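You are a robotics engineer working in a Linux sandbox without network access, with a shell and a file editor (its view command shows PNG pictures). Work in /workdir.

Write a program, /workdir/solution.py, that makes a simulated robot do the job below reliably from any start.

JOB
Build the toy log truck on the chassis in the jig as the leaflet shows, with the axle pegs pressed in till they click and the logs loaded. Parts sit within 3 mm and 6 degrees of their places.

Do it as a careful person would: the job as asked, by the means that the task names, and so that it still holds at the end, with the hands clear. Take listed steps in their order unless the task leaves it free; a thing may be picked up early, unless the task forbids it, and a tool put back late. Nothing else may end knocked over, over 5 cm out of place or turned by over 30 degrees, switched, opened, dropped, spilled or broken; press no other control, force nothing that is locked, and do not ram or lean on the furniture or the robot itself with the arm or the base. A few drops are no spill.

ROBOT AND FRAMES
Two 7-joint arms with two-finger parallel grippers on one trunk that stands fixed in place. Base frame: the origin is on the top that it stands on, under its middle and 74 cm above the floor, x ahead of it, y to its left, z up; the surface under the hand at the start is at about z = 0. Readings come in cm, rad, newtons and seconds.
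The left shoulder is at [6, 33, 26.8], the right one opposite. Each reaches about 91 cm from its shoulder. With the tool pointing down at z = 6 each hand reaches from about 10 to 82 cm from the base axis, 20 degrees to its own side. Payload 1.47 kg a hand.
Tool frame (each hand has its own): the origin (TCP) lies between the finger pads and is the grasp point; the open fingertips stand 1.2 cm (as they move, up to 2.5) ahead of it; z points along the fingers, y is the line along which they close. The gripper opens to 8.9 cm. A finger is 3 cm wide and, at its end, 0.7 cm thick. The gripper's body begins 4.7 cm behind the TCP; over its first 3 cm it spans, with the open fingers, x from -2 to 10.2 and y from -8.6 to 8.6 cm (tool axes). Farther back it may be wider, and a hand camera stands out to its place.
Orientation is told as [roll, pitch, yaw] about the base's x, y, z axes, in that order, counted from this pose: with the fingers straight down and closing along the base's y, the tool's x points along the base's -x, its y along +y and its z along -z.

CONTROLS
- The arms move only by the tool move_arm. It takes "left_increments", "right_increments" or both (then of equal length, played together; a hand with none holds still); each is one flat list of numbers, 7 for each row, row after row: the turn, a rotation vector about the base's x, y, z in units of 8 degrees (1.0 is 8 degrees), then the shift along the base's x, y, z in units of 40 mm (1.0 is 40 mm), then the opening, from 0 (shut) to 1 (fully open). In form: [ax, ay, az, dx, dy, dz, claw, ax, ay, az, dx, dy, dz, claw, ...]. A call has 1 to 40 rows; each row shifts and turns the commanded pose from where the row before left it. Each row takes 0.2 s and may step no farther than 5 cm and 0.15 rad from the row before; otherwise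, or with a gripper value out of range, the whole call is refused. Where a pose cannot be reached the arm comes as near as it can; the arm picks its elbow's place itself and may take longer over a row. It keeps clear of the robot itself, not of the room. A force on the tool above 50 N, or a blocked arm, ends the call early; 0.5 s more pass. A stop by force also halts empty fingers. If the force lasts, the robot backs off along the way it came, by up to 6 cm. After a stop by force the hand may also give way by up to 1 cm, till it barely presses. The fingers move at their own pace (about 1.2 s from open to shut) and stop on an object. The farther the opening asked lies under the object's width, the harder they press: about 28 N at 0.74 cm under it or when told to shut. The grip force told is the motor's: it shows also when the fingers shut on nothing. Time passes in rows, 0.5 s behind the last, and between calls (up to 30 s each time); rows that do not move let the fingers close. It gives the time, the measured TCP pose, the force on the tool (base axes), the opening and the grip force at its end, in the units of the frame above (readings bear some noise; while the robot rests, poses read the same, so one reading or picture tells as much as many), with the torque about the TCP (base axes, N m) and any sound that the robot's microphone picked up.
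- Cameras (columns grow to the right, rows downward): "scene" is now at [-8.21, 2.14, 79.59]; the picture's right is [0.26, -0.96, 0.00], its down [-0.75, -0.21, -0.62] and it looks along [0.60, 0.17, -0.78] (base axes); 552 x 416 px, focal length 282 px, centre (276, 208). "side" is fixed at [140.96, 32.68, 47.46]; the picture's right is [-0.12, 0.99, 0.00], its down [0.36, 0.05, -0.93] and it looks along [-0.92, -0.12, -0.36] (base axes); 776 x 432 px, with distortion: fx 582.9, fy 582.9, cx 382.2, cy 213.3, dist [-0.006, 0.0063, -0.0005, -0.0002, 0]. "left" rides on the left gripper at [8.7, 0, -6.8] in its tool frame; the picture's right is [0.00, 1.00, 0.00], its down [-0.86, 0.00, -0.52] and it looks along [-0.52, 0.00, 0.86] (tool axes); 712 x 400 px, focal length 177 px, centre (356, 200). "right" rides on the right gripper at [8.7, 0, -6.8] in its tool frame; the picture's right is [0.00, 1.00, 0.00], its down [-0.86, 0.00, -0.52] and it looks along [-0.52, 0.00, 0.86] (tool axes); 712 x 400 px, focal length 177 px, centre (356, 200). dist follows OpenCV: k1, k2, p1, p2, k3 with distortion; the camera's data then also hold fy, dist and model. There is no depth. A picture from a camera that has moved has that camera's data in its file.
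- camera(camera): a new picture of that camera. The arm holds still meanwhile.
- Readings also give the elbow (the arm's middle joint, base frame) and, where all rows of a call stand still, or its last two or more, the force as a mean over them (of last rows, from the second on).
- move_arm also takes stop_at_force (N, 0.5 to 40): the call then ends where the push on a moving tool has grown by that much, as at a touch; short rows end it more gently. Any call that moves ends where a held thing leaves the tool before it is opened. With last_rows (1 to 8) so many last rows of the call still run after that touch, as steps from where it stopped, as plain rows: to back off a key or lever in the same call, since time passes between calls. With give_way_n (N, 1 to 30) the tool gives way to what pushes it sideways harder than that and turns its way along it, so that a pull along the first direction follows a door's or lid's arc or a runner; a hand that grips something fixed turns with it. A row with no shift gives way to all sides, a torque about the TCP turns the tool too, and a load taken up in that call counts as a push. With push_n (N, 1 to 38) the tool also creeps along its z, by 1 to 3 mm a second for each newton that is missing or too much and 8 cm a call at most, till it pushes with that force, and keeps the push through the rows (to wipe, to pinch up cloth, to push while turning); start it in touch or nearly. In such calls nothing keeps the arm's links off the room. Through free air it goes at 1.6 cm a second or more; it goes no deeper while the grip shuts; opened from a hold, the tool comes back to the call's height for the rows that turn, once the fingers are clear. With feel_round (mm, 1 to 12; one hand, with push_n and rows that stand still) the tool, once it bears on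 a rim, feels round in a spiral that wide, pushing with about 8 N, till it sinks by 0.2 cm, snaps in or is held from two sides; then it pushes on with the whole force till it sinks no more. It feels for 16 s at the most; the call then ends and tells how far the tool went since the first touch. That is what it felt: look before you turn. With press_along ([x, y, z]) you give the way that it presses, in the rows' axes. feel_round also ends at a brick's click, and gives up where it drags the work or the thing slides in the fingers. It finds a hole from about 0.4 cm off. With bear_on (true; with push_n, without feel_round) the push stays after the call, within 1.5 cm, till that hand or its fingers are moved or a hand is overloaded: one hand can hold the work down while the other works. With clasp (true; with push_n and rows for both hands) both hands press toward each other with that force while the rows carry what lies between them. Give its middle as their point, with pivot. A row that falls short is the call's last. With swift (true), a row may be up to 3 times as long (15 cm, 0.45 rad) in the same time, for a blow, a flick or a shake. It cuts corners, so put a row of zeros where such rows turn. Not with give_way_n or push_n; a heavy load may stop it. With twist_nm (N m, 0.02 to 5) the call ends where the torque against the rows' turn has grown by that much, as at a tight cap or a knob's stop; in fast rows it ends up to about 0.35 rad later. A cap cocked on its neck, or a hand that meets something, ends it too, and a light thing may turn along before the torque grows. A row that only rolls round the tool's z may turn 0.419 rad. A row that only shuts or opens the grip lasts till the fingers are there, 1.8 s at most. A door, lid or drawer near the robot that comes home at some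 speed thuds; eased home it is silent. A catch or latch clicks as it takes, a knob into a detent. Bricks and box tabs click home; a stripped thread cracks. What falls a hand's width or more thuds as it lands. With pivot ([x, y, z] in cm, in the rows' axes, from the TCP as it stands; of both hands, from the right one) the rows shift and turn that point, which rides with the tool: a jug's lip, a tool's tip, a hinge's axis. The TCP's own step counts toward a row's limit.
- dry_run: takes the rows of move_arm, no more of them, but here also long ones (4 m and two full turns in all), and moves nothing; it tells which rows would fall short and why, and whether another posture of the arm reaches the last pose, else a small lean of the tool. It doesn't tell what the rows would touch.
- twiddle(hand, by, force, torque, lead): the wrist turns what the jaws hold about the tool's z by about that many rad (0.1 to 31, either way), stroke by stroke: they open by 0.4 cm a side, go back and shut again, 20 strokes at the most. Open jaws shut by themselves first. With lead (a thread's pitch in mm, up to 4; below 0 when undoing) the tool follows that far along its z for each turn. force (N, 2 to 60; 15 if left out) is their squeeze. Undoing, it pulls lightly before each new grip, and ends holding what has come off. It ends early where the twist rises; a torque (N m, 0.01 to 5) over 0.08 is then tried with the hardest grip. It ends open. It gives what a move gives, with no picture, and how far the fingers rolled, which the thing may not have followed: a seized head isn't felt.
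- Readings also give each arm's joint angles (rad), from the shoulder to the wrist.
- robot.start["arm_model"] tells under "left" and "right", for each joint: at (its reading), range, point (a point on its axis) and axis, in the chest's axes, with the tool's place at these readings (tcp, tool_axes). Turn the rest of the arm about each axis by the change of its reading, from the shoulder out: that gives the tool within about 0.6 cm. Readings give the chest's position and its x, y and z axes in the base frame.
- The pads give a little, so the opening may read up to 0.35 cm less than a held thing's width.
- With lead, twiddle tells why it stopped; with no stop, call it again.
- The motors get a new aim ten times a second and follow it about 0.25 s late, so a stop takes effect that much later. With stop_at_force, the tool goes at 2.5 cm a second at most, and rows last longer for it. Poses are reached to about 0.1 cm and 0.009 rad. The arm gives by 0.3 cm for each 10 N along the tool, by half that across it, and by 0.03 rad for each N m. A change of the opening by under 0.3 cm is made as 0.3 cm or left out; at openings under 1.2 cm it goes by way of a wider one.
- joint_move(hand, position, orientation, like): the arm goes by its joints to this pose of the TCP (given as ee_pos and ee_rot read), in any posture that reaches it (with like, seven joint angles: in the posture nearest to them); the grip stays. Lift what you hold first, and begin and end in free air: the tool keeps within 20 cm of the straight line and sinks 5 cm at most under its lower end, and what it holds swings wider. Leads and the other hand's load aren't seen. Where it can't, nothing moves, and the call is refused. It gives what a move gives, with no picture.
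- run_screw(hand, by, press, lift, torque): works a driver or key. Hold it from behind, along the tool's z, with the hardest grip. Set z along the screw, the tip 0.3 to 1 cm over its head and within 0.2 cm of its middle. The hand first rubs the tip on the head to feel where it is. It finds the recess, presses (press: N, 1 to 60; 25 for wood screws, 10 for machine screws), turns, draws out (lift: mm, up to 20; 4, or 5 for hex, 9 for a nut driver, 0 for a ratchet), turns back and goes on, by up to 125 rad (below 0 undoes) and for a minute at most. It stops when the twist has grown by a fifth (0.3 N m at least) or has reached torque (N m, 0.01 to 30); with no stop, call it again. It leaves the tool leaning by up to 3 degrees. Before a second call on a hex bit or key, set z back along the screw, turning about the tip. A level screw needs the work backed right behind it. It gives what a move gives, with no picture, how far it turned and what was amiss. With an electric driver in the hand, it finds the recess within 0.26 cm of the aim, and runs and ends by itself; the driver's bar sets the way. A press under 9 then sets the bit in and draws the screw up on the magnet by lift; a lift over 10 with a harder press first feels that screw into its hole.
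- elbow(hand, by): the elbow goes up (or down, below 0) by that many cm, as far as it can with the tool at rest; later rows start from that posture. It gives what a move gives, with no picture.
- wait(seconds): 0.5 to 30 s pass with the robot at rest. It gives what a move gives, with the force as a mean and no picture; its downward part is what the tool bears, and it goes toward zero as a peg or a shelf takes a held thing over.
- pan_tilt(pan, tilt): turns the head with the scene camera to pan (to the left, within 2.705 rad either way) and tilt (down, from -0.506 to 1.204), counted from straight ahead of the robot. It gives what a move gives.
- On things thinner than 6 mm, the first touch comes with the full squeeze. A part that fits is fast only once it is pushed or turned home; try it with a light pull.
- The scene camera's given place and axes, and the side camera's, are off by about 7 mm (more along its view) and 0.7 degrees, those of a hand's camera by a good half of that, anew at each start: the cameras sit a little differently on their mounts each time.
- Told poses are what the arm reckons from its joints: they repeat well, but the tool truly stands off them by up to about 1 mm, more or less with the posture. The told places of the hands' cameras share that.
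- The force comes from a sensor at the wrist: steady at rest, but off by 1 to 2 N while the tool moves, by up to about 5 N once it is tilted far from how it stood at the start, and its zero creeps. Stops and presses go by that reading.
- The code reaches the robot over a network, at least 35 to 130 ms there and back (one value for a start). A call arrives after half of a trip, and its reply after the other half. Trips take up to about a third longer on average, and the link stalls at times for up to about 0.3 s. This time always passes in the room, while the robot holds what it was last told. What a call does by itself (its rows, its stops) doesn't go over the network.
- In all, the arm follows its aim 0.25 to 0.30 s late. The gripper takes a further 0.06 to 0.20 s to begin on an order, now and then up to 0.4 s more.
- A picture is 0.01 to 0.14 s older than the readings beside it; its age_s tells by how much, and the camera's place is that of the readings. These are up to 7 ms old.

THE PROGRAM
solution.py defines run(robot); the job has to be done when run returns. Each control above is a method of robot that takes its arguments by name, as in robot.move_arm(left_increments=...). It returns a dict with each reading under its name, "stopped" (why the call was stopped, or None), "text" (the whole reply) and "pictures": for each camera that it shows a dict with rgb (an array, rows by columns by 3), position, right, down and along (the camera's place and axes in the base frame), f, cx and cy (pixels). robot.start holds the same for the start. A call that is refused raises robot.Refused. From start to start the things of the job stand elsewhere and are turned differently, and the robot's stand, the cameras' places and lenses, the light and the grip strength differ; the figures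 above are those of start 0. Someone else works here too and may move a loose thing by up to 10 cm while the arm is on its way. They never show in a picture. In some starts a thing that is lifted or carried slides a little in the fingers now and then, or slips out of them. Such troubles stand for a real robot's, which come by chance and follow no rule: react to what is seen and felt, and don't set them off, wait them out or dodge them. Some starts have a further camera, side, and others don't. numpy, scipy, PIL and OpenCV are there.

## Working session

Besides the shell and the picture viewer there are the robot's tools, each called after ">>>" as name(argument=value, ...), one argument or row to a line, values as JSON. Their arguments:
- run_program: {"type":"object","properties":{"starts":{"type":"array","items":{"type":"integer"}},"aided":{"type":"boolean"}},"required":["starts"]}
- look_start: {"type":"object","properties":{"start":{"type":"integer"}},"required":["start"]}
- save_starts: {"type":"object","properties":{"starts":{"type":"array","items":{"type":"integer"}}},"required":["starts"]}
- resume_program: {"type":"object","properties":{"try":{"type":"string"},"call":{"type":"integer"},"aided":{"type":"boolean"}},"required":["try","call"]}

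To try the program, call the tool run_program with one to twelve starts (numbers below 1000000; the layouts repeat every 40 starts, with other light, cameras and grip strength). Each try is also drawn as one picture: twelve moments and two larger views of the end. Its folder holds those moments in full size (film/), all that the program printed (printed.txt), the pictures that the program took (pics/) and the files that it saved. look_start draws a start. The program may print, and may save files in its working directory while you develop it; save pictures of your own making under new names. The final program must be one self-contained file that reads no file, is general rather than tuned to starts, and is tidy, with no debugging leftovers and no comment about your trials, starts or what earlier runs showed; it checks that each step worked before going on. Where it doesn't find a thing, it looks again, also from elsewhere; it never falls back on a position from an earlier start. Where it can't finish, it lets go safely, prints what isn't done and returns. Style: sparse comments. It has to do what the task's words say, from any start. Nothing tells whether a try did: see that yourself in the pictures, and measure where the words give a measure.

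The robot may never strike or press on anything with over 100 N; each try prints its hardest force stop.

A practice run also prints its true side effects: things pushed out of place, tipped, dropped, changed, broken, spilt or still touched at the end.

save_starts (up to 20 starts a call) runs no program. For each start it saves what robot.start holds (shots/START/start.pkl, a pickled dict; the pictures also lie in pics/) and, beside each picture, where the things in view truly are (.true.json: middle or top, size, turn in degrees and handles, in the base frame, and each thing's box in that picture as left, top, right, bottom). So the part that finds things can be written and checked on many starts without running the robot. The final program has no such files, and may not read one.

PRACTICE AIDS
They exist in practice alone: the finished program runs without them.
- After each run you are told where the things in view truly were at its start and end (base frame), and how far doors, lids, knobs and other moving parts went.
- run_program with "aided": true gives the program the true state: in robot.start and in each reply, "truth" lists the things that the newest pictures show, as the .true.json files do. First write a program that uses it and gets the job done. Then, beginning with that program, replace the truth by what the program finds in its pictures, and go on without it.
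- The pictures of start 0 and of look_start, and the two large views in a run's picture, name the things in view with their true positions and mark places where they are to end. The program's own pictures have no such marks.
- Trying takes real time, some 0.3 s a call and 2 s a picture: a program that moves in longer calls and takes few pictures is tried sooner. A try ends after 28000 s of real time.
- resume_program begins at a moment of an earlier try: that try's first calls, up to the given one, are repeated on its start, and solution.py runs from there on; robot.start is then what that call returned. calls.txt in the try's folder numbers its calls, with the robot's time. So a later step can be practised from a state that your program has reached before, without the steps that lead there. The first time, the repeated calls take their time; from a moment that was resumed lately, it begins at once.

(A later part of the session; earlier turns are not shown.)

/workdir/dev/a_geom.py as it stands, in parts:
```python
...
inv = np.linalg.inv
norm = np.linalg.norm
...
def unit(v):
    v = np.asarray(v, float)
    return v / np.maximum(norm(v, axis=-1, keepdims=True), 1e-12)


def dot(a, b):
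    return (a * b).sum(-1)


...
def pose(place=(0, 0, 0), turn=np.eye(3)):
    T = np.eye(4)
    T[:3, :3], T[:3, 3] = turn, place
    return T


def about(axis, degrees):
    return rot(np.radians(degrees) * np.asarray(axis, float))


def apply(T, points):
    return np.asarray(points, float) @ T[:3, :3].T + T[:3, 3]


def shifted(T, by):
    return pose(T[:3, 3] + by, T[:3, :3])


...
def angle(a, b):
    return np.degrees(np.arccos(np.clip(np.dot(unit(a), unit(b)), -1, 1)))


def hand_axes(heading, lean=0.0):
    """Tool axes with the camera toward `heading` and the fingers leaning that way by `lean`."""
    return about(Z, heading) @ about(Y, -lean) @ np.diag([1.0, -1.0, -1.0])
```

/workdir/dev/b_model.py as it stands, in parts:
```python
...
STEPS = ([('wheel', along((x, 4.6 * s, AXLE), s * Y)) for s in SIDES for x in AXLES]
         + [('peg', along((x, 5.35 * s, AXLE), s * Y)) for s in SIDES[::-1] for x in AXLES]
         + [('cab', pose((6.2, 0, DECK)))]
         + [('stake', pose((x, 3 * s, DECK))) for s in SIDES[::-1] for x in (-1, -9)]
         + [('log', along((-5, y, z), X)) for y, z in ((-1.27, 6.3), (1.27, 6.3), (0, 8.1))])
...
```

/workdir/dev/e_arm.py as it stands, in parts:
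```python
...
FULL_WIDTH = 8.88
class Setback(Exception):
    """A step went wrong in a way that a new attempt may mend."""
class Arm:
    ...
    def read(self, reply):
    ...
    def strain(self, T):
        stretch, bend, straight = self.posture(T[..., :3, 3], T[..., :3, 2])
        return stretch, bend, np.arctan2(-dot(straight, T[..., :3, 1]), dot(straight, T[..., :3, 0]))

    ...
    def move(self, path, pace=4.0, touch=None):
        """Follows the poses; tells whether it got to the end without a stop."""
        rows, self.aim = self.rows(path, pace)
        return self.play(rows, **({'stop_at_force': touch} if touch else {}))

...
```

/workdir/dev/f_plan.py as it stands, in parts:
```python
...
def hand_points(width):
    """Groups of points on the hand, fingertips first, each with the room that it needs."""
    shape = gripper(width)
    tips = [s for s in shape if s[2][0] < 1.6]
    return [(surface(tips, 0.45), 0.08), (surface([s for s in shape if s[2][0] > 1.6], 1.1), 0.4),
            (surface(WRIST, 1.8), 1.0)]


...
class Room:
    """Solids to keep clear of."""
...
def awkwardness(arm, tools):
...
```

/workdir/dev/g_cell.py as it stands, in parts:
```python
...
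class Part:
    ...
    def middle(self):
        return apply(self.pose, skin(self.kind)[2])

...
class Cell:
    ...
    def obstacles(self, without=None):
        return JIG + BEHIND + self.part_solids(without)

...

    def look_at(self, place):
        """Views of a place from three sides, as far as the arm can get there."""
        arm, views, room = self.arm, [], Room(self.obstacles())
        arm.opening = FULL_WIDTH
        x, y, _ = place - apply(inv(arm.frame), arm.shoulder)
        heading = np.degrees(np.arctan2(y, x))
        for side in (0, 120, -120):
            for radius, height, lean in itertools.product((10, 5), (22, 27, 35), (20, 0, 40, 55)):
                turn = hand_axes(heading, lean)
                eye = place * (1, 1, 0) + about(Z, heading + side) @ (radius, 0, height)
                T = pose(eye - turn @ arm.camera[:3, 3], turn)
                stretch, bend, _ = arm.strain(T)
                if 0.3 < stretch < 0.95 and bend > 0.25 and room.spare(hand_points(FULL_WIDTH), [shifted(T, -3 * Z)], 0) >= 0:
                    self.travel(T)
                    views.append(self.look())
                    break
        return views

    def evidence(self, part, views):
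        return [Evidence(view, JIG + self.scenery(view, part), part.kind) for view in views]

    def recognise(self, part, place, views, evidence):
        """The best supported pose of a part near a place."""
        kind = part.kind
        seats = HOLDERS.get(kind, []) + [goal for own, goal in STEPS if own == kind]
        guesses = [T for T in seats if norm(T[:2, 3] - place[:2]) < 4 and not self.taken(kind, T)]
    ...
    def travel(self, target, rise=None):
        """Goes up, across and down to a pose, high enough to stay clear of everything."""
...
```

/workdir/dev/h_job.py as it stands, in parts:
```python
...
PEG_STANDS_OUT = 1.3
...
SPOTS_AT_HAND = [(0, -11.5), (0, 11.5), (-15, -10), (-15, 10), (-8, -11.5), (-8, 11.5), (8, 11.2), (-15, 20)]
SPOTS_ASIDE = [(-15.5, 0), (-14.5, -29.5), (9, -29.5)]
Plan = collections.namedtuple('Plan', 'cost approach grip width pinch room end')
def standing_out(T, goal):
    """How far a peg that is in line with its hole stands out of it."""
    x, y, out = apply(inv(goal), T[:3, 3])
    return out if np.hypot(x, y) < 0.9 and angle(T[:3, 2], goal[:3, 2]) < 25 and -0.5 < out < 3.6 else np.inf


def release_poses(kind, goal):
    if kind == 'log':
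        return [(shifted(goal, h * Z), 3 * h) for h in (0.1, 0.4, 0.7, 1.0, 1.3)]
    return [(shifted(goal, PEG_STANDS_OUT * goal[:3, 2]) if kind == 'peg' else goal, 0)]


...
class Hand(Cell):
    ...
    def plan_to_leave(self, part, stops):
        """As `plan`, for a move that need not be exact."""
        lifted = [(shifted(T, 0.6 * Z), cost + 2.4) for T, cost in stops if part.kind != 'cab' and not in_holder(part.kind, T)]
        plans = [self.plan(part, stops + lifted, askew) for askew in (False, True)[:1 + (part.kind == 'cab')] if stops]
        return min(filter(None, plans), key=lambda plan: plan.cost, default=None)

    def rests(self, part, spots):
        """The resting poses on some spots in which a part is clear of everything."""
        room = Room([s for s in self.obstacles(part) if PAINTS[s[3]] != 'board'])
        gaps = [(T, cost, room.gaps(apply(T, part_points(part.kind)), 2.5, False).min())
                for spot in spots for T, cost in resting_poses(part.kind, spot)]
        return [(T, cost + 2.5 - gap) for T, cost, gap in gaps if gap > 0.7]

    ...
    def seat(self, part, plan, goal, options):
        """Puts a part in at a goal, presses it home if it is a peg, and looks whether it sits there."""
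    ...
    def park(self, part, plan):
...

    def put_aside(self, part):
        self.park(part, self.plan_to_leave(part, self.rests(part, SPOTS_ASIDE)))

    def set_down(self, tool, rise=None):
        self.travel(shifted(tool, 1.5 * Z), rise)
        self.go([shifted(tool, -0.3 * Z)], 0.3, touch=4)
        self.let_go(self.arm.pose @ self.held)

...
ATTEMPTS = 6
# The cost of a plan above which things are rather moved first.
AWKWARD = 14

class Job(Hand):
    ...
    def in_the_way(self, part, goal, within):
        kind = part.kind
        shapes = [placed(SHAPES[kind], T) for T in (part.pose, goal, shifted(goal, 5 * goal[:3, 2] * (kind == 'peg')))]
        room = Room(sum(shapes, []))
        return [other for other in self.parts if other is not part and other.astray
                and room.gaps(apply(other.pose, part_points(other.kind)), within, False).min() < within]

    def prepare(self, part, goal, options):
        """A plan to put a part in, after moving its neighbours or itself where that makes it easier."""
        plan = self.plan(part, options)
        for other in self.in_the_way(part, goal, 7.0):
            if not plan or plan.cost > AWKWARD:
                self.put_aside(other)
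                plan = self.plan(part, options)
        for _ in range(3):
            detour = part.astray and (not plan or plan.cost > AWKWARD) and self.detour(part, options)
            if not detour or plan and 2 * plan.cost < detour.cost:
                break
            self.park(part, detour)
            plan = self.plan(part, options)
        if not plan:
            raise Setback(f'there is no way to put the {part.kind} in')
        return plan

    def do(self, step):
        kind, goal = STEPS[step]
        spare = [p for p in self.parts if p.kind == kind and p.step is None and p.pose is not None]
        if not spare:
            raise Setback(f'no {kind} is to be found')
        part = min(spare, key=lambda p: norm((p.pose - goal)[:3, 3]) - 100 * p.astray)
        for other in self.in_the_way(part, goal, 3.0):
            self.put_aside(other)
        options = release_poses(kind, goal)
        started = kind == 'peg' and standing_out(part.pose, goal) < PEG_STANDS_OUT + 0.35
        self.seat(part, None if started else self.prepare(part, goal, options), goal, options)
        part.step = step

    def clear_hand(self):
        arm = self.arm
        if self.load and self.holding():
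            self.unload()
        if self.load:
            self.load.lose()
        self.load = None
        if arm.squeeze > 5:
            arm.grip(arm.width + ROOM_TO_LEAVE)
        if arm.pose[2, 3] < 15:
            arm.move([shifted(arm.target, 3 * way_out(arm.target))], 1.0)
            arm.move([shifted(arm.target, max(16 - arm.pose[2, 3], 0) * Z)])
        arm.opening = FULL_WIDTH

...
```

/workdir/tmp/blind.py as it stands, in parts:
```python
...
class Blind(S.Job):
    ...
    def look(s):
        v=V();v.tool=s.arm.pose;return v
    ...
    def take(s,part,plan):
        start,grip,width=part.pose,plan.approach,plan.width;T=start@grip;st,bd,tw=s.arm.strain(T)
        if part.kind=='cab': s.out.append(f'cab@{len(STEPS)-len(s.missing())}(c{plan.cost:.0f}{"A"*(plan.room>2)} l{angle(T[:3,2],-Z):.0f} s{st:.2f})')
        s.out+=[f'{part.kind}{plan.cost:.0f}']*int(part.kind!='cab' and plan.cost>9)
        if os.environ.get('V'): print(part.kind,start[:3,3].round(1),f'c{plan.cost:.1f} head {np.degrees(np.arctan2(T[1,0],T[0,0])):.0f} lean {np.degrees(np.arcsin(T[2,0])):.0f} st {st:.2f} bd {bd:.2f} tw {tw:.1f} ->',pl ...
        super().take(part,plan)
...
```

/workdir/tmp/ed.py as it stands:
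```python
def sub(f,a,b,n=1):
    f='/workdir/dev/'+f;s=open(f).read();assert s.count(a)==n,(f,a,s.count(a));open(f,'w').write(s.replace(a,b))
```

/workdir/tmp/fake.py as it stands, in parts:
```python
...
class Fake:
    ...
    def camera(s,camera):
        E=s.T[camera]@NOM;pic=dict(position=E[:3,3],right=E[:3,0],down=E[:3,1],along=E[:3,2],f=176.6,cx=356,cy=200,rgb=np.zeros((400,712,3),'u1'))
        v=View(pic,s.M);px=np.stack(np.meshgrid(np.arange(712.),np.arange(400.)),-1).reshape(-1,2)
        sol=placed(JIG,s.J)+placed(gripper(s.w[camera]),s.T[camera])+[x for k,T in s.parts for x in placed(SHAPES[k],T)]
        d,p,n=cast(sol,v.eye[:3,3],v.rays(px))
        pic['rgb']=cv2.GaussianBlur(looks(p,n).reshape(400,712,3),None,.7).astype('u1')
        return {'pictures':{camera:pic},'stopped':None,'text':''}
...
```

```bash
cd /workdir && export OMP_NUM_THREADS=1 OPENBLAS_NUM_THREADS=1 && cat >> tmp/ed.py <<'E'
def swap(f,a,b,new):
    f='/workdir/dev/'+f;s=open(f).read();assert s.count(a)==1,(a,s.count(a));i=s.index(a);j=s.index(b,i) if b else len(s);open(f,'w').write(s[:i]+new+s[j:])
E
python3 - <<'E'
exec(open('tmp/ed.py').read())
swap('g_cell.py','    def look_at(','    def evidence(','''    def look_at(self, place):
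        """Views of a place from three sides, as far as the arm can get there."""
        arm, views, room = self.arm, [], Room(self.obstacles())
        arm.opening = FULL_WIDTH
        x, y, _ = place - apply(inv(arm.frame), arm.shoulder)
        heading = np.degrees(np.arctan2(y, x))
        turns = [hand_axes(heading, lean) for lean in (0, 20, 35, 50)]
        eyes = [place * (1, 1, 0) + about(Z, heading + side) @ (radius, 0, height)
                for side in range(0, 360, 30) for radius in (6, 11, 17) for height in (20, 26, 34)]
        tools = np.array([pose(eye - turn @ arm.camera[:3, 3], turn) for eye in eyes for turn in turns])
        cameras = tools @ arm.camera
        sights = place - cameras[:, :3, 3]
        right, down, ahead = (sights[:, None] @ cameras[:, :3, :3])[:, 0].T
        costs = awkwardness(arm, tools) / 3 + (norm(sights, axis=1) / 22) ** 2 + (right / ahead) ** 2
        costs[(down > 0.15 * ahead) | (down < -0.8 * ahead) | (arm.strain(tools)[0] > 0.96)] = np.inf
        while len(views) < 3 and np.isfinite(costs.min()):
            best = costs.argmin()
            costs[best] = np.inf
            if room.spare(hand_points(FULL_WIDTH), [shifted(tools[best], -3 * Z)], 0) >= 0:
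                self.travel(tools[best])
                views.append(self.look())
                costs += 4 * np.exp(-(angle(sights, sights[best]) / 25) ** 2)
        return views

''')
sub('a_geom.py',"np.clip(np.dot(unit(a), unit(b)), -1, 1)","np.clip(dot(unit(a), unit(b)), -1, 1)")
swap('h_job.py','    def put_aside(','    def set_down(','''    def put_aside(self, other, part, options):
        """Moves a part to where it leaves room for another one's move."""
        lying = other.pose
        plans = [self.plan_to_leave(other, self.rests(other, [spot])) for spot in SPOTS_ASIDE
                 if norm(other.middle[:2] - spot) > 2]
        best, least = None, np.inf
        for plan in sorted(filter(None, plans), key=lambda plan: plan.cost):
            if plan.cost < least:
                other.pose = plan.end
                after = self.plan(part, options)
                other.pose, cost = lying, plan.cost + (after.cost if after else 99)
                if cost < least:
                    best, least = plan, cost
        self.park(other, best)

''')
sub('h_job.py',"SPOTS_ASIDE = [(-15.5, 0), (-14.5, -29.5), (9, -29.5)]","SPOTS_ASIDE = [(-15.5, 0), (-14.5, -29.5), (9, -29.5), (-16, -11.5), (-16, 11.5)]")
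swap('h_job.py','    def prepare(','    def clear_hand(','''    def prepare(self, part, goal, options):
        """A plan to put a part in, after moving its neighbours or itself where that makes it easier."""
        plan = self.plan(part, options)
        for other in self.in_the_way(part, goal, 7.0):
            if not plan or plan.cost > AWKWARD:
                self.put_aside(other, part, options)
                plan = self.plan(part, options)
        for _ in range(3):
            detour = (not plan or plan.cost > AWKWARD) and self.detour(part, options)
            if not detour or plan and 2 * plan.cost < detour.cost:
                break
            self.park(part, detour)
            plan = self.plan(part, options)
        if not plan:
            raise Setback(f'there is no way to put the {part.kind} in')
        return plan

    def choose(self, kind, goal, options):
        """A stray part of a kind, else the nearest one that is easy to take."""
        spare = sorted((p for p in self.parts if p.kind == kind and p.step is None and p.pose is not None),
                       key=lambda p: norm((p.pose - goal)[:3, 3]) - 100 * p.astray)
        if not spare:
            raise Setback(f'no {kind} is to be found')
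        for part in spare if kind == 'log' and not spare[0].astray else []:
            plan = self.plan(part, options)
            if plan and plan.cost < EASY:
                return part
        return spare[0]

    def do(self, step):
        kind, goal = STEPS[step]
        options = release_poses(kind, goal)
        part = self.choose(kind, goal, options)
        for other in self.in_the_way(part, goal, 3.0):
            self.put_aside(other, part, options)
        started = kind == 'peg' and standing_out(part.pose, goal) < PEG_STANDS_OUT + 0.35
        self.seat(part, None if started else self.prepare(part, goal, options), goal, options)
        part.step = step

''')
sub('h_job.py',"AWKWARD = 14","EASY, AWKWARD = 4, 14")
sub('h_job.py',"# The cost of a plan above which things are rather moved first.","# Costs of a plan: one that is taken at once, and one above which things are rather moved first.")
E
./mk.sh && (python3 tmp/blind.py $(seq 0 19) > /tmp/b0 2>&1 & python3 tmp/blind.py $(seq 20 39) > /tmp/b1 2>&1; wait; cat /tmp/b0 /tmp/b1 | cut -c1-170)
```

```text
0 [] 489s cab@7(c5 l16 s0.96) cab@8(c3 l15 s0.91)
1 [] 454s cab@8(c4 l15 s0.96)
2 [] 457s cab@8(c12 l33 s0.98) strain8:0.99,1.13,1.9,[ 14. -26.  15.]
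3 [] 450s cab@8(c9 l30 s0.97)
4 [] 522s cab@0(c3 l0 s0.92) cab@2(c3 l0 s0.41) cab@8(c1 l0 s0.75)
5 [] 450s cab@8(c6 l32 s0.94)
6 [] 482s cab@6(c3 l15 s0.93) cab@8(c2 l15 s0.89)
7 [] 443s cab@8(c0 l0 s0.80)
8 [] 453s cab@8(c2 l15 s0.91)
9 [] 456s cab@8(c6 l30 s0.96)
10 [] 488s cab@6(c8 l45 s0.95) cab@8(c1 l15 s0.86) log9 strain0:0.99,1.42,0.0,[ -8. -19.  13.]
11 [] 491s cab@0(c2 l15 s0.75) cab@8(c1 l15 s0.41)
12 [] 447s cab@8(c2 l15 s0.90)
13 [] 476s cab@0(c1 l0 s0.67) cab@8(c2 l15 s0.71)
14 [] 506s cab@0(c1 l0 s0.80) cab@8(c2 l15 s0.79)
15 [] 458s cab@8(c1 l0 s0.94)
16 [] 458s cab@8(c7 l30 s0.96)
17 [] 487s cab@6(c3 l15 s0.95) cab@8(c3 l15 s0.91) hit6:[-12.7 -28.6   6.4],5.0
18 [] 494s cab@1(c1 l0 s0.91) cab@8(c2 l15 s0.43)
19 [] 492s cab@0(c2 l0 s0.91) cab@8(c2 l15 s0.76)
20 [] 466s cab@8(c11 l29 s0.96)
21 [] 476s cab@8(c18A l41 s0.96) cab@8(c0 l6 s0.57) hit8:[6.2 8.1 9.5],5.0
22 [] 489s cab@8(c16A l45 s0.96) cab@8(c0 l0 s0.49)
23 [] 473s cab@8(c21A l36 s0.98) cab@8(c0 l1 s0.59)
24 [] 467s cab@8(c6 l30 s0.93) log9
25 [] 465s cab@8(c3 l15 s0.93)
26 [] 455s cab@8(c8 l45 s0.94)
27 [] 494s cab@8(c18A l46 s0.95) cab@8(c0 l2 s0.78)
28 [] 482s cab@8(c15A l45 s0.97) cab@8(c0 l0 s0.49)
29 [] 446s cab@8(c1 l15 s0.84)
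30 [] 471s cab@8(c16A l33 s0.96) cab@8(c0 l6 s0.52)
31 [] 501s cab@7(c1 l0 s0.88) cab@8(c2 l15 s0.43)
32 [] 492s cab@1(c2 l0 s0.87) cab@8(c2 l15 s0.76)
33 [] 449s cab@8(c2 l15 s0.80)
34 [] 475s cab@8(c14A l35 s0.97) cab@8(c0 l11 s0.80)
35 [] 446s cab@8(c3 l30 s0.93)
36 [] 497s cab@1(c2 l0 s0.86) cab@8(c2 l0 s0.87) log10 strain0:0.99,1.41,-0.0,[ -8. -19.  13.]
37 [] 454s cab@8(c2 l20 s0.91)
38 [] 486s cab@0(c1 l0 s0.75) cab@8(c2 l15 s0.76)
39 [] 492s cab@0(c1 l0 s0.74) cab@8(c2 l0 s0.35)
```

```bash
cd /workdir && ls && ls dev tmp | head -150 && wc -l dev/*.py solution.py && cat mk.sh
```

```text
dev
mk.sh
pics
runs
shots
solution.py
start0
tmp
dev:
a_geom.py
b_model.py
c_vision.py
d_find.py
e_arm.py
exp0.py
f_plan.py
g_cell.py
h_job.py
kin0.py
z_debug.py

tmp:
a.py
a1.py
a2.py
a3.py
a4.py
a5.py
a6.py
a7.py
a8.py
a9.py
b.py
ba.py
blind.py
board.png
c.py
cal3.pkl
cases.py
d.py
dev008
e.py
ed.py
ev.sh
ev1.py
f.png
f.py
fake.py
g.png
g.py
held.py
joints.py
leaf.png
leaf.py
lib.py
m1.py
m2.pkl
m2.py
m3.py
o.png
ortho.py
pfit.py
q.py
replay.py
s1.png
s2.png
show.py
sv.py
swivel.py
t_find.py
t_find2.py
t_plan.py
t_rough.py
truth.py
    79 dev/a_geom.py
   135 dev/b_model.py
   205 dev/c_vision.py
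   142 dev/d_find.py
   125 dev/e_arm.py
    34 dev/exp0.py
   163 dev/f_plan.py
   286 dev/g_cell.py
   415 dev/h_job.py
    45 dev/kin0.py
    52 dev/z_debug.py
  1602 solution.py
  3283 total
#!/bin/sh
cd /workdir; cat dev/[a-h]_*.py dev/${1:-z_debug}.py > solution.py; python3 -c "import ast;ast.parse(open('/workdir/solution.py').read())"
```

```bash
cd /workdir && cat dev/a_geom.py dev/b_model.py
```

```text
import collections
import contextlib
import functools
import itertools

import cv2
import numpy as np
from scipy.ndimage import gaussian_filter
from scipy.optimize import least_squares
from scipy.spatial.transform import Rotation

X, Y, Z = np.eye(3)
inv = np.linalg.inv
norm = np.linalg.norm


# ---------------------------------------------------------------- poses (4 x 4, cm)

def unit(v):
    v = np.asarray(v, float)
    return v / np.maximum(norm(v, axis=-1, keepdims=True), 1e-12)


def dot(a, b):
    return (a * b).sum(-1)


def square_to(axis, v):
    """The direction of what is left of v across an axis."""
    return unit(v - axis * dot(axis, v)[..., None])


def rot(vector):
    return Rotation.from_rotvec(vector).as_matrix()


def rotvec(matrix):
    return Rotation.from_matrix(matrix[:3, :3]).as_rotvec()


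def pose(place=(0, 0, 0), turn=np.eye(3)):
    T = np.eye(4)
    T[:3, :3], T[:3, 3] = turn, place
    return T


def about(axis, degrees):
    return rot(np.radians(degrees) * np.asarray(axis, float))


def apply(T, points):
    return np.asarray(points, float) @ T[:3, :3].T + T[:3, 3]


def shifted(T, by):
    return pose(T[:3, 3] + by, T[:3, :3])


def nudged(T, step):
    return pose(T[:3, 3] + step[:3], rot(step[3:6]) @ T[:3, :3])


def offset(T, origin):
    return np.r_[T[:3, 3] - origin[:3, 3], rotvec(T[:3, :3] @ origin[:3, :3].T)]


def turn_onto(a, b):
    axis = np.cross(a, b)
    return rot(unit(axis) * np.arctan2(norm(axis), np.dot(a, b)))


def angle(a, b):
    return np.degrees(np.arccos(np.clip(dot(unit(a), unit(b)), -1, 1)))


def hand_axes(heading, lean=0.0):
    """Tool axes with the camera toward `heading` and the fingers leaning that way by `lean`."""
    return about(Z, heading) @ about(Y, -lean) @ np.diag([1.0, -1.0, -1.0])


# ---------------------------------------------------------------- shapes of the kit

PAINT = {'table': (165, 168, 178), 'floor': (118, 102, 78), 'board': (78, 102, 130), 'jig': (112, 140, 168),
         'chassis': (205, 138, 100), 'hole': (28, 18, 14), 'wheel': (92, 66, 54),
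         'peg': (222, 210, 188), 'stake': (182, 76, 56), 'log': (186, 160, 128),
         'cab': (208, 190, 160), 'finger': (30, 30, 32), 'hand': (190, 190, 195)}
PAINTS = list(PAINT)


def box(paint, xs, ys, zs):
    low, high = np.sort([xs, ys, zs], axis=1).T
    return [(False, pose((low + high) / 2), (high - low) / 2, PAINTS.index(paint))]


def turned(paint, outline, at=np.eye(4)):
    """A turned part along z; the outline is a list of (height, radius)."""
    return [(True, at @ pose(Z * (z0 + z1) / 2), np.array([r0, r1, (z1 - z0) / 2]), PAINTS.index(paint))
            for (z0, r0), (z1, r1) in zip(outline, outline[1:]) if z1 > z0]


def spot(paint, radius, place, facing):
    return turned(paint, [(-0.01, radius), (0.01, radius)], along(place, facing))


def along(place, axis):
    axis = unit(axis)
    return pose(place, turn_onto(Z, axis) if axis[2] > -0.999 else about(X, 180))


def placed(shape, T):
    return [(round_, T @ own, size, paint) for round_, own, size, paint in shape]


def cradle(x, y):
    shape = []
    for s in SIDES:
        shape += box('jig', (x + s * 1.4, x + s * 2.15), (y - 0.7, y + 0.7), (BOARD, 1.82))
        shape += box('jig', (x - 1.2, x + 1.2), (y + s * 0.75, y + s * 1.2), (BOARD, 1.87))
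    return shape


def chassis():
    shape = box('chassis', (-10.5, 10.5), (-3.8, 3.8), (3.0, DECK))
    shape += box('chassis', (-10.0, 0.0), (-0.14, 0.14), (DECK, DECK + 0.68))
    for x in (4.2, 8.2):
        shape += turned('peg', [(DECK, 0.33), (6.38, 0.33), (6.55, 0.18)], pose((x, 0, 0)))
    for x, s in itertools.product((-9, -1), SIDES):
        shape += spot('hole', 0.395, (x, 3 * s, DECK), Z)
    return shape


def landmarks():
    shape = chassis() + box('board', (-19.5, 14.47), (-34.97, 34.97), (0, BOARD))
    return shape + box('jig', (-7.0, 1.5), (-32.48, -23.98), (BOARD, 2.7))


def fittings():
    shape = []
    for s in SIDES:
        shape += box('jig', (-3.2, 3.2), (3.82 * s, 4.36 * s), (BOARD, 3.55))
        shape += box('jig', (10.52 * s, 11.4 * s), (-2.0, 2.0), (BOARD, 3.55))
        for x in (6.5, 11.5):
            shape += box('jig', (x - 0.85, x + 0.85), (15.8 * s, 18.6 * s), (BOARD, 3.18))
        for x, y in ((AXLES[0], 4.6), (AXLES[1], 4.6), (-8, 18), (0, 18)):
            shape += cradle(x, y * s)
    return shape


def cab_shape():
    shape = box('cab', (-3.9, 3.9), (-2.5, 2.5), (0, 2.6)) + box('cab', (-3.9, 0.3), (-2.5, 2.5), (2.6, 5.8))
    for s in SIDES:
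        shape += spot('hole', 1.09, (-1.8, 2.5 * s, 4.0), Y) + spot('stake', 0.52, (3.9, 1.4 * s, 1.5), X)
    return shape


# The jig's frame: origin on the bench under the chassis's middle, x toward the cab's end.
BOARD, DECK, AXLE, BENCH_EDGE = 1.4, 5.2, 3.9, 21.4
SIDES, AXLES = (-1, 1), (-6.2, 6.6)
LANDMARKS, FITTINGS = landmarks(), fittings()
JIG = LANDMARKS + FITTINGS

# Round parts have their axis along z; a peg's and a stake's origin is at its shoulder.
SHAPES = {
    'wheel': turned('wheel', [(-0.7, 2.29), (-0.5, 2.49), (0.5, 2.49), (0.7, 2.29)])
    + spot('hole', 0.37, 0.7 * Z, Z) + spot('hole', 0.37, -0.7 * Z, Z),
    'peg': turned('peg', [(-3.4, 0.18), (-3.23, 0.335), (0, 0.335), (0, 0.73), (0.87, 0.73), (1.1, 0.5)]),
    'stake': turned('stake', [(-1.1, 0.18), (-0.93, 0.335), (0, 0.335), (0, 0.59), (4.03, 0.59), (4.3, 0.4)]),
    'log': turned('log', [(-5.7, 0.97), (-5.57, 1.09), (5.57, 1.09), (5.7, 0.97)]),
    'cab': cab_shape()}
BULK = {'wheel': 0.8, 'peg': 0.4, 'stake': 0.45, 'log': 0.8, 'cab': 1.5}
HOLDERS = {
    'wheel': [along((x, 18 * s, AXLE), s * Y) for s in SIDES for x in (-8, 0)],
    'peg': [along((x, 19 * s, 3.21), s * Y) for s in SIDES for x in (6.5, 11.5)],
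    'stake': [pose((x, y, 2.7)) for y in (-25.5, -31) for x in (0, -5.5)],
    'log': [along((x, y, 2.5), X) for x, y in ((-6.95, 25.4), (-6.95, 30.9), (7.52, 28.4))]}
STEPS = ([('wheel', along((x, 4.6 * s, AXLE), s * Y)) for s in SIDES for x in AXLES]
         + [('peg', along((x, 5.35 * s, AXLE), s * Y)) for s in SIDES[::-1] for x in AXLES]
         + [('cab', pose((6.2, 0, DECK)))]
         + [('stake', pose((x, 3 * s, DECK))) for s in SIDES[::-1] for x in (-1, -9)]
         + [('log', along((-5, y, z), X)) for y, z in ((-1.27, 6.3), (1.27, 6.3), (0, 8.1))])


def near(kind, a, b, distance, degrees):
    """Whether two poses of a part agree so closely, apart from turns that don't show."""
    tilt = np.degrees(norm(offset(a, b)[3:])) if kind == 'cab' else angle(a[:3, 2], b[:3, 2])
    if kind in ('wheel', 'log'):
        tilt = min(tilt, 180 - tilt)
    return norm((a - b)[:3, 3]) < distance and tilt < degrees


def in_holder(kind, T):
    return any(near(kind, T, holder, 0.4, 5) for holder in HOLDERS.get(kind, []))


def finger_reach(width):
    """How far the fingertips stand ahead of the TCP at this opening."""
    return np.sqrt(5.5 ** 2 - (width / 2 - 0.9) ** 2) - 3.0


def gripper(width):
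    tip = finger_reach(width)
    shape = box('hand', (-2.0, 2.0), (-4.5, 4.5), (-7.7, -4.7))
    for s in SIDES:
        for wide, inner, outer, back, front in ((1.5, 0, 0.7, 4.2, 0), (1.5, 0.7, 1.3, 4.2, 2.0),
                                                (1.7, 0.3, 2.0, 5.5, 3.7), (1.7, 1.0, 3.4, 7.0, 5.2),
                                                (1.7, 2.0, 4.2, 10.5, 6.6)):
            shape += box('finger', (-wide, wide), s * (width / 2 + np.array([inner, outer])),
                         (tip - back, tip - front))
    return shape


WRIST = (box('hand', (-3.8, 3.8), (-5.2, 5.2), (-15, -7.7)) + box('hand', (-4.5, 4.5), (-4.5, 4.5), (-29, -15))
         + box('hand', (6.0, 10.2), (-2.3, 2.3), (-10, -5.2)))
```

```bash
cd /workdir && cat dev/c_vision.py dev/d_find.py
```

```text
# ---------------------------------------------------------------- seeing

def tone(rgb):
    """Log colour in which light and shade count for less than hue."""
    r, g, b = np.moveaxis(np.log(np.maximum(rgb, 0) + 10.0), -1, 0)
    return np.stack([(r + g + b) / 4, r - b, 1.5 * (g - (r + b) / 2)], -1)


class View:
    def __init__(self, picture, mount=np.eye(4)):
        axes = np.column_stack([picture['right'], picture['down'], picture['along']])
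        self.told = pose(picture['position'], Rotation.from_matrix(axes).as_matrix())
        self.eye = self.told @ mount
        self.rgb = np.ascontiguousarray(picture['rgb'], np.float32)
        self.f = np.array([picture['f'], picture.get('fy', picture['f'])], float)
        self.centre = np.array([picture['cx'], picture['cy']], float) - 0.5
        self.size = np.array(self.rgb.shape[1::-1])

    def project(self, points):
        local = (points - self.eye[:3, 3]) @ self.eye[:3, :3]
        depth = local[..., 2]
        return local[..., :2] / np.maximum(depth, 0.1)[..., None] * self.f + self.centre, depth

    def rays(self, pixels):
        flat = (pixels - self.centre) / self.f
        return np.concatenate([flat, np.ones_like(flat[..., :1])], -1) @ self.eye[:3, :3].T

    def shows(self, pixels, depth, margin=2):
        return (depth > 1) & (pixels > margin).all(-1) & (pixels < self.size - 1 - margin).all(-1)

    def sample(self, pixels, image=None):
        pixels = pixels.astype(np.float32)
        return cv2.remap(self.rgb if image is None else image, pixels[..., 0], pixels[..., 1],
                         cv2.INTER_LINEAR, borderMode=cv2.BORDER_REPLICATE)


def hit_box(o, d, size):
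    d = np.where(np.abs(d) < 1e-9, 1e-9, d)
    near, far = -o / d - size / np.abs(d), -o / d + size / np.abs(d)
    t = near.max(1)
    return np.where((t < far.min(1)) & (t > 0), t, np.inf), -np.eye(3)[near.argmax(1)] * np.sign(d)


def hit_cone(o, d, size):
    r0, r1, half = size
    slope = (r1 - r0) / (2 * half)
    r = (r0 + r1) / 2 + slope * o[2]
    a = d[:, 0] ** 2 + d[:, 1] ** 2 - (slope * d[:, 2]) ** 2
    b = d[:, :2] @ o[:2] - r * slope * d[:, 2]
    root = b * b - a * (o[:2] @ o[:2] - r * r)
    t = (-b - np.sqrt(np.abs(root))) / np.where(np.abs(a) < 1e-12, 1e-12, a)
    p = o + t[:, None] * d
    t = np.where((root > 0) & (np.abs(p[:, 2]) <= half) & (t > 0), t, np.inf)
    normal = unit(np.column_stack([unit(p[:, :2]), np.full(len(p), -slope)]))
    if abs(o[2]) > half:
        end = np.sign(o[2])
        cap = (end * half - o[2]) / np.where(np.abs(d[:, 2]) < 1e-9, 1e-9, d[:, 2])
        on = (cap > 0) & (norm(o[:2] + cap[:, None] * d[:, :2], axis=1) <= (r1 if end > 0 else r0))
        t[on], normal[on] = cap[on], end * Z
    return t, normal


def cast(solids, origin, rays):
    """Depth, paint and surface normal of the first thing that each ray meets."""
    depth = np.where(rays[:, 2] < -1e-3, -origin[2] / np.minimum(rays[:, 2], -1e-3), 1e4)
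    paint, normal = (origin[0] + depth * rays[:, 0] > BENCH_EDGE).astype(int), np.tile(Z, (len(rays), 1))
    ways = unit(rays)
    for round_, T, size, own in solids:
        to = T[:3, 3] - origin
        near = np.flatnonzero(to @ to - (ways @ to) ** 2 < size @ size)
        if len(near):
            t, n = (hit_cone if round_ else hit_box)(-to @ T[:3, :3], rays[near] @ T[:3, :3], size)
            first = t < depth[near]
            near = near[first]
            depth[near], paint[near], normal[near] = t[first], own, n[first] @ T[:3, :3].T
    return depth, paint, normal


def looks(paint, normal):
    return np.array(list(PAINT.values()), float)[paint] * (0.68 + 0.32 * normal[:, 2:])


def outlines(solids, view, spacing):
    """Points and tangents along the edges and silhouettes of some solids."""
    points, tangents = [], []
    for round_, T, size, _ in solids:
        eye = (view.eye[:3, 3] - T[:3, 3]) @ T[:3, :3]
        step = spacing * max(norm(eye), 8.0) / view.f[0]
        lines, own, ways = [], [], []
        if round_:
            r0, r1, half = size
            for r, z in ((r0, -half), (r1, half))[int(half < 0.02):]:
                a = np.linspace(0, 2 * np.pi, max(10, int(2 * np.pi * r / step)), endpoint=False)
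                own.append(np.column_stack([r * np.cos(a), r * np.sin(a), np.full(len(a), z)]))
                ways.append(np.column_stack([-np.sin(a), np.cos(a), 0 * a]))
            ratio = ((r0 + r1) / 2 + (r1 - r0) / (2 * half) * eye[2]) / max(norm(eye[:2]), 1e-6)
            if abs(ratio) < 1 and half > 0.02:
                for a in np.arctan2(eye[1], eye[0]) + np.arccos(ratio) * np.array(SIDES):
                    out = np.array([np.cos(a), np.sin(a), 0])
                    lines.append((r0 * out - half * Z, r1 * out + half * Z))
        else:
            for k, a, b in itertools.product(range(3), SIDES, SIDES):
                corner = np.roll([1.0, a, b], k) * size
                if (eye * np.sign(corner) > size)[np.arange(3) != k].any():
                    lines.append((corner - 2 * size[k] * np.eye(3)[k], corner))
        for a, b in lines:
            n = max(1, int(norm(b - a) / step))
            own.append(a + np.outer((np.arange(n) + 0.5) / n, b - a))
            ways.append(np.tile(unit(b - a), (n, 1)))
        if own:
            points.append(apply(T, np.vstack(own)))
            tangents.append(np.vstack(ways) @ T[:3, :3].T)
    return np.vstack(points), np.vstack(tangents)


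class Edges:
    """The edges of `solids` that a view should show, and where its picture has them.

    Of a `shaded` thing only the outline counts.
    """

    def __init__(self, view, solids, others, reach, spacing=2.5, shaded=False):
        points, tangents = outlines(solids, view, spacing)
        pixels, depth = view.project(points)
        way = view.project(points + 0.01 * tangents)[0] - pixels
        keep = view.shows(pixels, depth) & (norm(way, axis=1) * depth > 0.002 * view.f[0])
        points, pixels, depth = points[keep], pixels[keep], depth[keep]
        across = unit(way[keep])[:, ::-1] * (1, -1)
        rays = view.rays(np.vstack([pixels + s * across for s in (-1.3, 1.3, -0.1, 0.1, -3.0, 3.0)]))
        far, paint, normal = (a.reshape(6, len(points), *a.shape[1:])
                              for a in cast(solids + others, view.eye[:3, 3], rays))
        near, wide, close = (tone(looks(paint[k + 1], normal[k + 1])) - tone(looks(paint[k], normal[k]))
                             for k in (0, 4, 2))
        keep = (norm(near, axis=1) > 0.13) & (far[2:4].min(0) > depth - 0.15)
        keep &= ((unit(near) * unit(close)).sum(1) > 0.7) & (norm(close, axis=1) > 0.5 * norm(near, axis=1))
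        keep &= (paint < PAINTS.index('finger')).all(0)
        contrasts = [near]
        if shaded:
            keep &= paint[0] != paint[1]
            light = np.where(far[:2] < far[1::-1], 0.25, 1.0)[..., None]
            contrasts.append(tone(light[1] * looks(paint[1], normal[1])) - tone(light[0] * looks(paint[0], normal[0])))
        self.view, self.points, self.pixels, self.across = view, points[keep], pixels[keep], across[keep]
        self.shift = self.weight = np.zeros(0)
        if keep.any():
            self.search(np.array(contrasts)[:, keep, None], reach)
            self.weight *= np.where((unit(near) * unit(wide)).sum(1)[keep] > 0.7, 1.0, 0.4)

    def search(self, contrasts, reach):
        steps = np.arange(-2 * reach - 6, 2 * reach + 7) / 2
        line = self.pixels[:, None] + steps[:, None] * self.across[:, None]
        side = self.across[:, None, ::-1] * (0.8, -0.8)
        colour = sum(self.view.sample(line + s * side) for s in (-1, 0, 1)) / 3
        tones = tone(colour)
        rise = tones[:, 4:] - tones[:, :-4]
        match = (rise * unit(contrasts)).sum(-1)
        match *= np.clip(match / (norm(rise, axis=-1) + 1e-6), 0, 1)
        match = (match / np.maximum(norm(contrasts, axis=-1), norm(contrasts[0], axis=-1) / 2)).max(0)[:, 4:-4]
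        score = np.tanh(match) * np.exp(-0.5 * (steps[6:-6] / (0.9 * reach + 0.5)) ** 2)
        rows, best = np.arange(len(score))[:, None], score.argmax(1)[:, None]
        self.weight = np.clip((match[rows, best][:, 0] - 0.15) / 0.35, 0, 1)
        at = best + 6
        for _ in range(2):
            part = colour[rows, at + np.arange(-4, 5)]
            slope = (np.diff(part, axis=1) * unit(part[:, -2] - part[:, 1])[:, None]).sum(-1)
            slope = np.maximum(slope - 0.3 * slope.max(1, keepdims=True), 0) + 1e-6
            middle = at[:, 0] + slope @ (np.arange(8) - 3.5) / slope.sum(1)
            at = np.clip(np.round(middle).astype(int), 4, len(steps) - 5)[:, None]
        self.shift = steps[0] + middle / 2

    def terms(self, motion, centre):
        """Residuals (px) after moving the points by `motion`, and their slopes by shift and turn."""
        points = apply(motion, self.points)
        pixels, depth = self.view.project(points)
        residual = self.shift - ((pixels - self.pixels) * self.across).sum(1)
        pull = np.column_stack([self.across * self.view.f, -((pixels - self.view.centre) * self.across).sum(1)])
        pull = pull / np.maximum(depth, 0.1)[:, None] @ self.view.eye[:3, :3].T
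        return residual, np.hstack([pull, np.cross(points - centre, pull)])


def belief(shift, turn, axes=np.eye(3)):
    """Information matrix for spreads of shift (cm) and turn (degrees) along some axes."""
    spread = np.r_[np.ones(3) * shift, np.radians(np.ones(3) * turn)]
    both = np.kron(np.eye(2), axes[:3, :3])
    return both @ np.diag(spread ** -2.0) @ both.T


def fit(shape, T, scenes, prior, reaches=(4, 2, 1.5), spacing=2.5, shaded=False, guess=None):
    """Pose of a shape in (view, other solids) pairs, and the share of its edges found there."""
    expected, T = T, T if guess is None else guess
    support = 0.0
    for reach in reaches:
        start = T
        found = [Edges(view, placed(shape, T), others, reach, spacing, shaded) for view, others in scenes]
        weight = np.concatenate([e.weight for e in found])
        if len(weight) < 6:
            return T, 0.0
        for scale in np.geomspace(reach, max(0.4, reach / 4), 5):
            residual, slopes = map(np.concatenate, zip(*[e.terms(T @ inv(start), T[:3, 3]) for e in found]))
            w = weight / (1 + (residual / scale) ** 2) ** 2 * 1.5 / max(1.0, scale) ** 2
            T = nudged(T, np.linalg.solve(slopes.T * w @ slopes + prior,
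                                          slopes.T @ (w * residual) - prior @ offset(T, expected)))
        support = np.mean(np.minimum(1, 2.5 * weight) * np.exp(-(residual / 1.2) ** 4))
    return T, support


def rough_jig(views):
    """The jig's pose in the base frame to a centimetre or two, from the colours on the bench."""
    xs, ys = np.meshgrid(np.arange(-30.0, 140), np.arange(-100.0, 110), indexing='ij')
    total, count = np.zeros(xs.shape), np.zeros(xs.shape)
    for view in views:
        pixels, depth = view.project(np.dstack([xs, ys, np.full(xs.shape, 3.0)]))
        colour = view.sample(pixels, cv2.GaussianBlur(view.rgb, None, 0.8))
        seen = view.shows(pixels, depth) & (colour.max(-1) > 45)
        warmth = tone(colour)[..., 1]
        total += np.clip(warmth - np.median(warmth[seen]), -0.6, 0.6) * seen
        count += seen
    bench = (total / np.maximum(count, 1)).astype(np.float32)
    plan = np.zeros((91, 91, 2), np.float32)
    for (x0, x1), (y0, y1), warmth in (((-23, 17), (-38, 38), 0), ((-19, 14), (-35, 35), -0.35),
                                       ((-10, 10), (-4, 4), 0.7), ((-12, -2), (25, 31), 0.1),
                                       ((2, 13), (27, 29), 0.2)):
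        plan[45 + x0:46 + x1, 45 + y0:46 + y1] = warmth, 1
    best = (-1.0, None)
    for yaw in range(0, 360, 3):
        warmth, mask = cv2.split(cv2.warpAffine(plan, cv2.getRotationMatrix2D((45, 45), yaw, 1), (91, 91)))
        warmth = warmth - mask * warmth.sum() / mask.sum()
        mean, square, match = (cv2.matchTemplate(a, b, cv2.TM_CCORR)
                               for a, b in ((bench, mask), (bench ** 2, mask), (bench, warmth)))
        match /= np.sqrt(np.maximum(square - mean ** 2 / mask.sum(), 0.005 * mask.sum())) * norm(warmth)
        i, j = np.unravel_index(match.argmax(), match.shape)
        if match[i, j] > best[0]:
            best = match[i, j], pose((xs[i + 45, 0], ys[0, j + 45], 0), about(Z, yaw))
    return best



class Evidence:
    """For each pixel of a view, how much more it looks like a kind of part than like what should be there."""

    def __init__(self, view, solids, kind):
        size, eye = view.size // 2, view.eye[:3, 3]
        rays = view.rays(2 * np.dstack(np.meshgrid(*map(np.arange, size))).reshape(-1, 2) + 0.5)
        depth, paint, normal = cast(solids, eye, rays)
        expected = tone(looks(paint, normal))
        tint = tone(cv2.resize(view.rgb, tuple(size), interpolation=cv2.INTER_AREA)).reshape(-1, 3) - expected
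        by_board = (np.abs(eye + depth[:, None] * rays - (-2.5, 0, 0)) < (35, 40, 10)).all(1)
        tints = {name: np.median(tint[own], axis=0) for name in ('table', 'floor', 'board', 'chassis')
                 for own in [by_board & (paint == PAINTS.index(name))] if own.sum() > 200}
        usual = np.median(list(tints.values()) or [np.zeros(3)], axis=0)
        expected += np.array([tints.get(name, usual) for name in PAINTS])[paint]
        depth[paint >= PAINTS.index('finger')] = 0
        expected, depth = (cv2.resize(a.reshape(*size[::-1], -1).astype(np.float32), tuple(view.size),
                                      interpolation=cv2.INTER_NEAREST) for a in (expected, depth))
        tones = tone(view.rgb)

        def unlike(colours):
            light, warmth, green = np.moveaxis(tones - np.array(colours, np.float32), -1, 0)
            return ((light / np.where(light < 0, 0.55, 0.3)) ** 2 + (warmth / 0.13) ** 2 + (green / 0.12) ** 2).min(0)
        behind = unlike([np.roll(expected, by, axis=(0, 1)) for by in ((0, 0), (0, 2), (0, -2), (2, 0), (-2, 0))])
        own = unlike([[[tone(0.85 * np.array(PAINT[kind])) + usual + (0, warmer, 0)]] for warmer in (-0.08, 0.08, 0.24)])
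        self.view, self.depth = view, depth
        self.image = (np.tanh((np.minimum(behind, 9) - own) / 3) * (depth > 0)).astype(np.float32)

    def votes(self, points, image=None):
        """From -1 to 1 for each point, and whether the view can show it."""
        pixels, depth = self.view.project(points)
        shown = self.view.shows(pixels, depth) & (self.view.sample(pixels, self.depth) > depth - 0.4)
        return self.view.sample(pixels, self.image if image is None else image) * shown, shown


def likely_places(evidence, kind, xs, ys, count):
    """Places where the views agree on a blot of the part's colour and size, the best first."""
    step = BULK[kind] / 2 + 0.15
    grid = np.stack(np.meshgrid(np.arange(*xs, step), np.arange(*ys, step), np.arange(BULK[kind], 9, step),
                                indexing='ij'), -1).reshape(len(np.arange(*xs, step)), -1, 3)
    total, views = 0, 0
    for e in evidence:
        blur = BULK[kind] * e.view.f[0] / e.view.eye[2, 3]
        marks = np.maximum(e.image, 0)
        blots = gaussian_filter(marks, 0.6 * blur) - gaussian_filter(marks, 4 * blur)
        votes, shown = e.votes(grid, blots)
        total, views = total + np.sqrt(np.maximum(votes, 0)), views + shown
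    field, grid = (total / (views + 1) - 0.012 * grid[..., 2]).ravel(), grid.reshape(-1, 3)
    places = []
    while len(places) < count and field.max() > 0.22:
        places.append(grid[field.argmax()])
        field[norm(grid - places[-1], axis=1) < 2 + 3 * BULK[kind]] = 0
    return places


@functools.lru_cache(None)
def skin(kind):
    """Points spread evenly over a part, with their normals, and its middle."""
    corners = part_points(kind)
    middle, dice = (corners.min(0) + corners.max(0)) / 2, np.random.default_rng(0)
    shape, radius = placed(SHAPES[kind], pose(1000 * Z - middle)), norm(corners - middle, axis=1).max()
    found = []
    for way in unit(dice.normal(size=(150, 3))):
        rays = unit(dice.uniform(-radius, radius, (60, 3)) - 200 * way)
        depth, paint, normal = cast(shape, 1000 * Z + 200 * way, rays)
        found.append(np.hstack([200 * way + depth[:, None] * rays, normal])[paint == PAINTS.index(kind)])
    found = dice.permutation(np.vstack(found))[:300]
    return found[:, :3], found[:, 3:], middle


def attitudes(kind):
    if kind == 'cab':
        faces = [np.eye(3)] + [about(axis, a) for axis, a in ((X, 90), (X, -90), (Y, 90), (Y, -90), (X, 180))]
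    else:
        faces = [about(Y, tilt) for tilt in (0, 30, 60, 90, 90, 120, 180)]
    return np.array([about(Z, yaw) @ face for face in faces for yaw in range(0, 360, 15)])


def cover(evidence, kind, poses):
    """The mean evidence within a part's outlines, for each of some poses."""
    points, normals, middle = skin(kind)
    turns = poses[:, :3, :3].transpose(0, 2, 1)
    at, facing = poses[:, None, :3, 3] + (points + middle) @ turns, normals @ turns
    return 2 * np.mean([e.votes(at)[0] * np.abs((facing * unit(at - e.view.eye[:3, 3])).sum(-1))
                        for e in evidence], axis=(0, 2))


def likely_poses(evidence, kind, place, room):
    """Resting poses near a place in which a part would explain the most, the best first."""
    points, _, middle = skin(kind)

    def score(poses):
        at = poses[:, None, :3, 3] + points[:100] @ poses[:, :3, :3].transpose(0, 2, 1)
        lowest = room.gaps(at.reshape(-1, 3), 1.5).reshape(len(at), -1).min(1)
        return cover(evidence, kind, poses @ pose(-middle)) - 0.15 * np.maximum(np.abs(lowest) - 0.15, 0)

    poses, dice = np.array([pose(place, turn) for turn in attitudes(kind)]), np.random.default_rng(0)
    scores = score(poses)
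    for round_, spread in enumerate(np.geomspace(1.2, 0.15, 130)):
        if round_ in (35, 70):
            poses, scores = (a[np.argsort(-scores)[:len(a) * 6 // 10]] for a in (poses, scores))
        moved = poses.copy()
        moved[:, :3, 3] += dice.normal(0, 0.8 * spread, (len(poses), 3))
        moved[:, :3, :3] = rot(dice.normal(0, 0.2 * spread * (round_ > 15), (len(poses), 3))) @ poses[:, :3, :3]
        new = score(moved)
        poses[new > scores], scores = moved[new > scores], np.maximum(new, scores)
    found = []
    for T in poses[np.argsort(-scores)[:(scores > 0).sum()]] @ pose(-middle):
        if not any(near(kind, T, other, 0.8, 12) for other in found):
            found.append(T)
    return found
```

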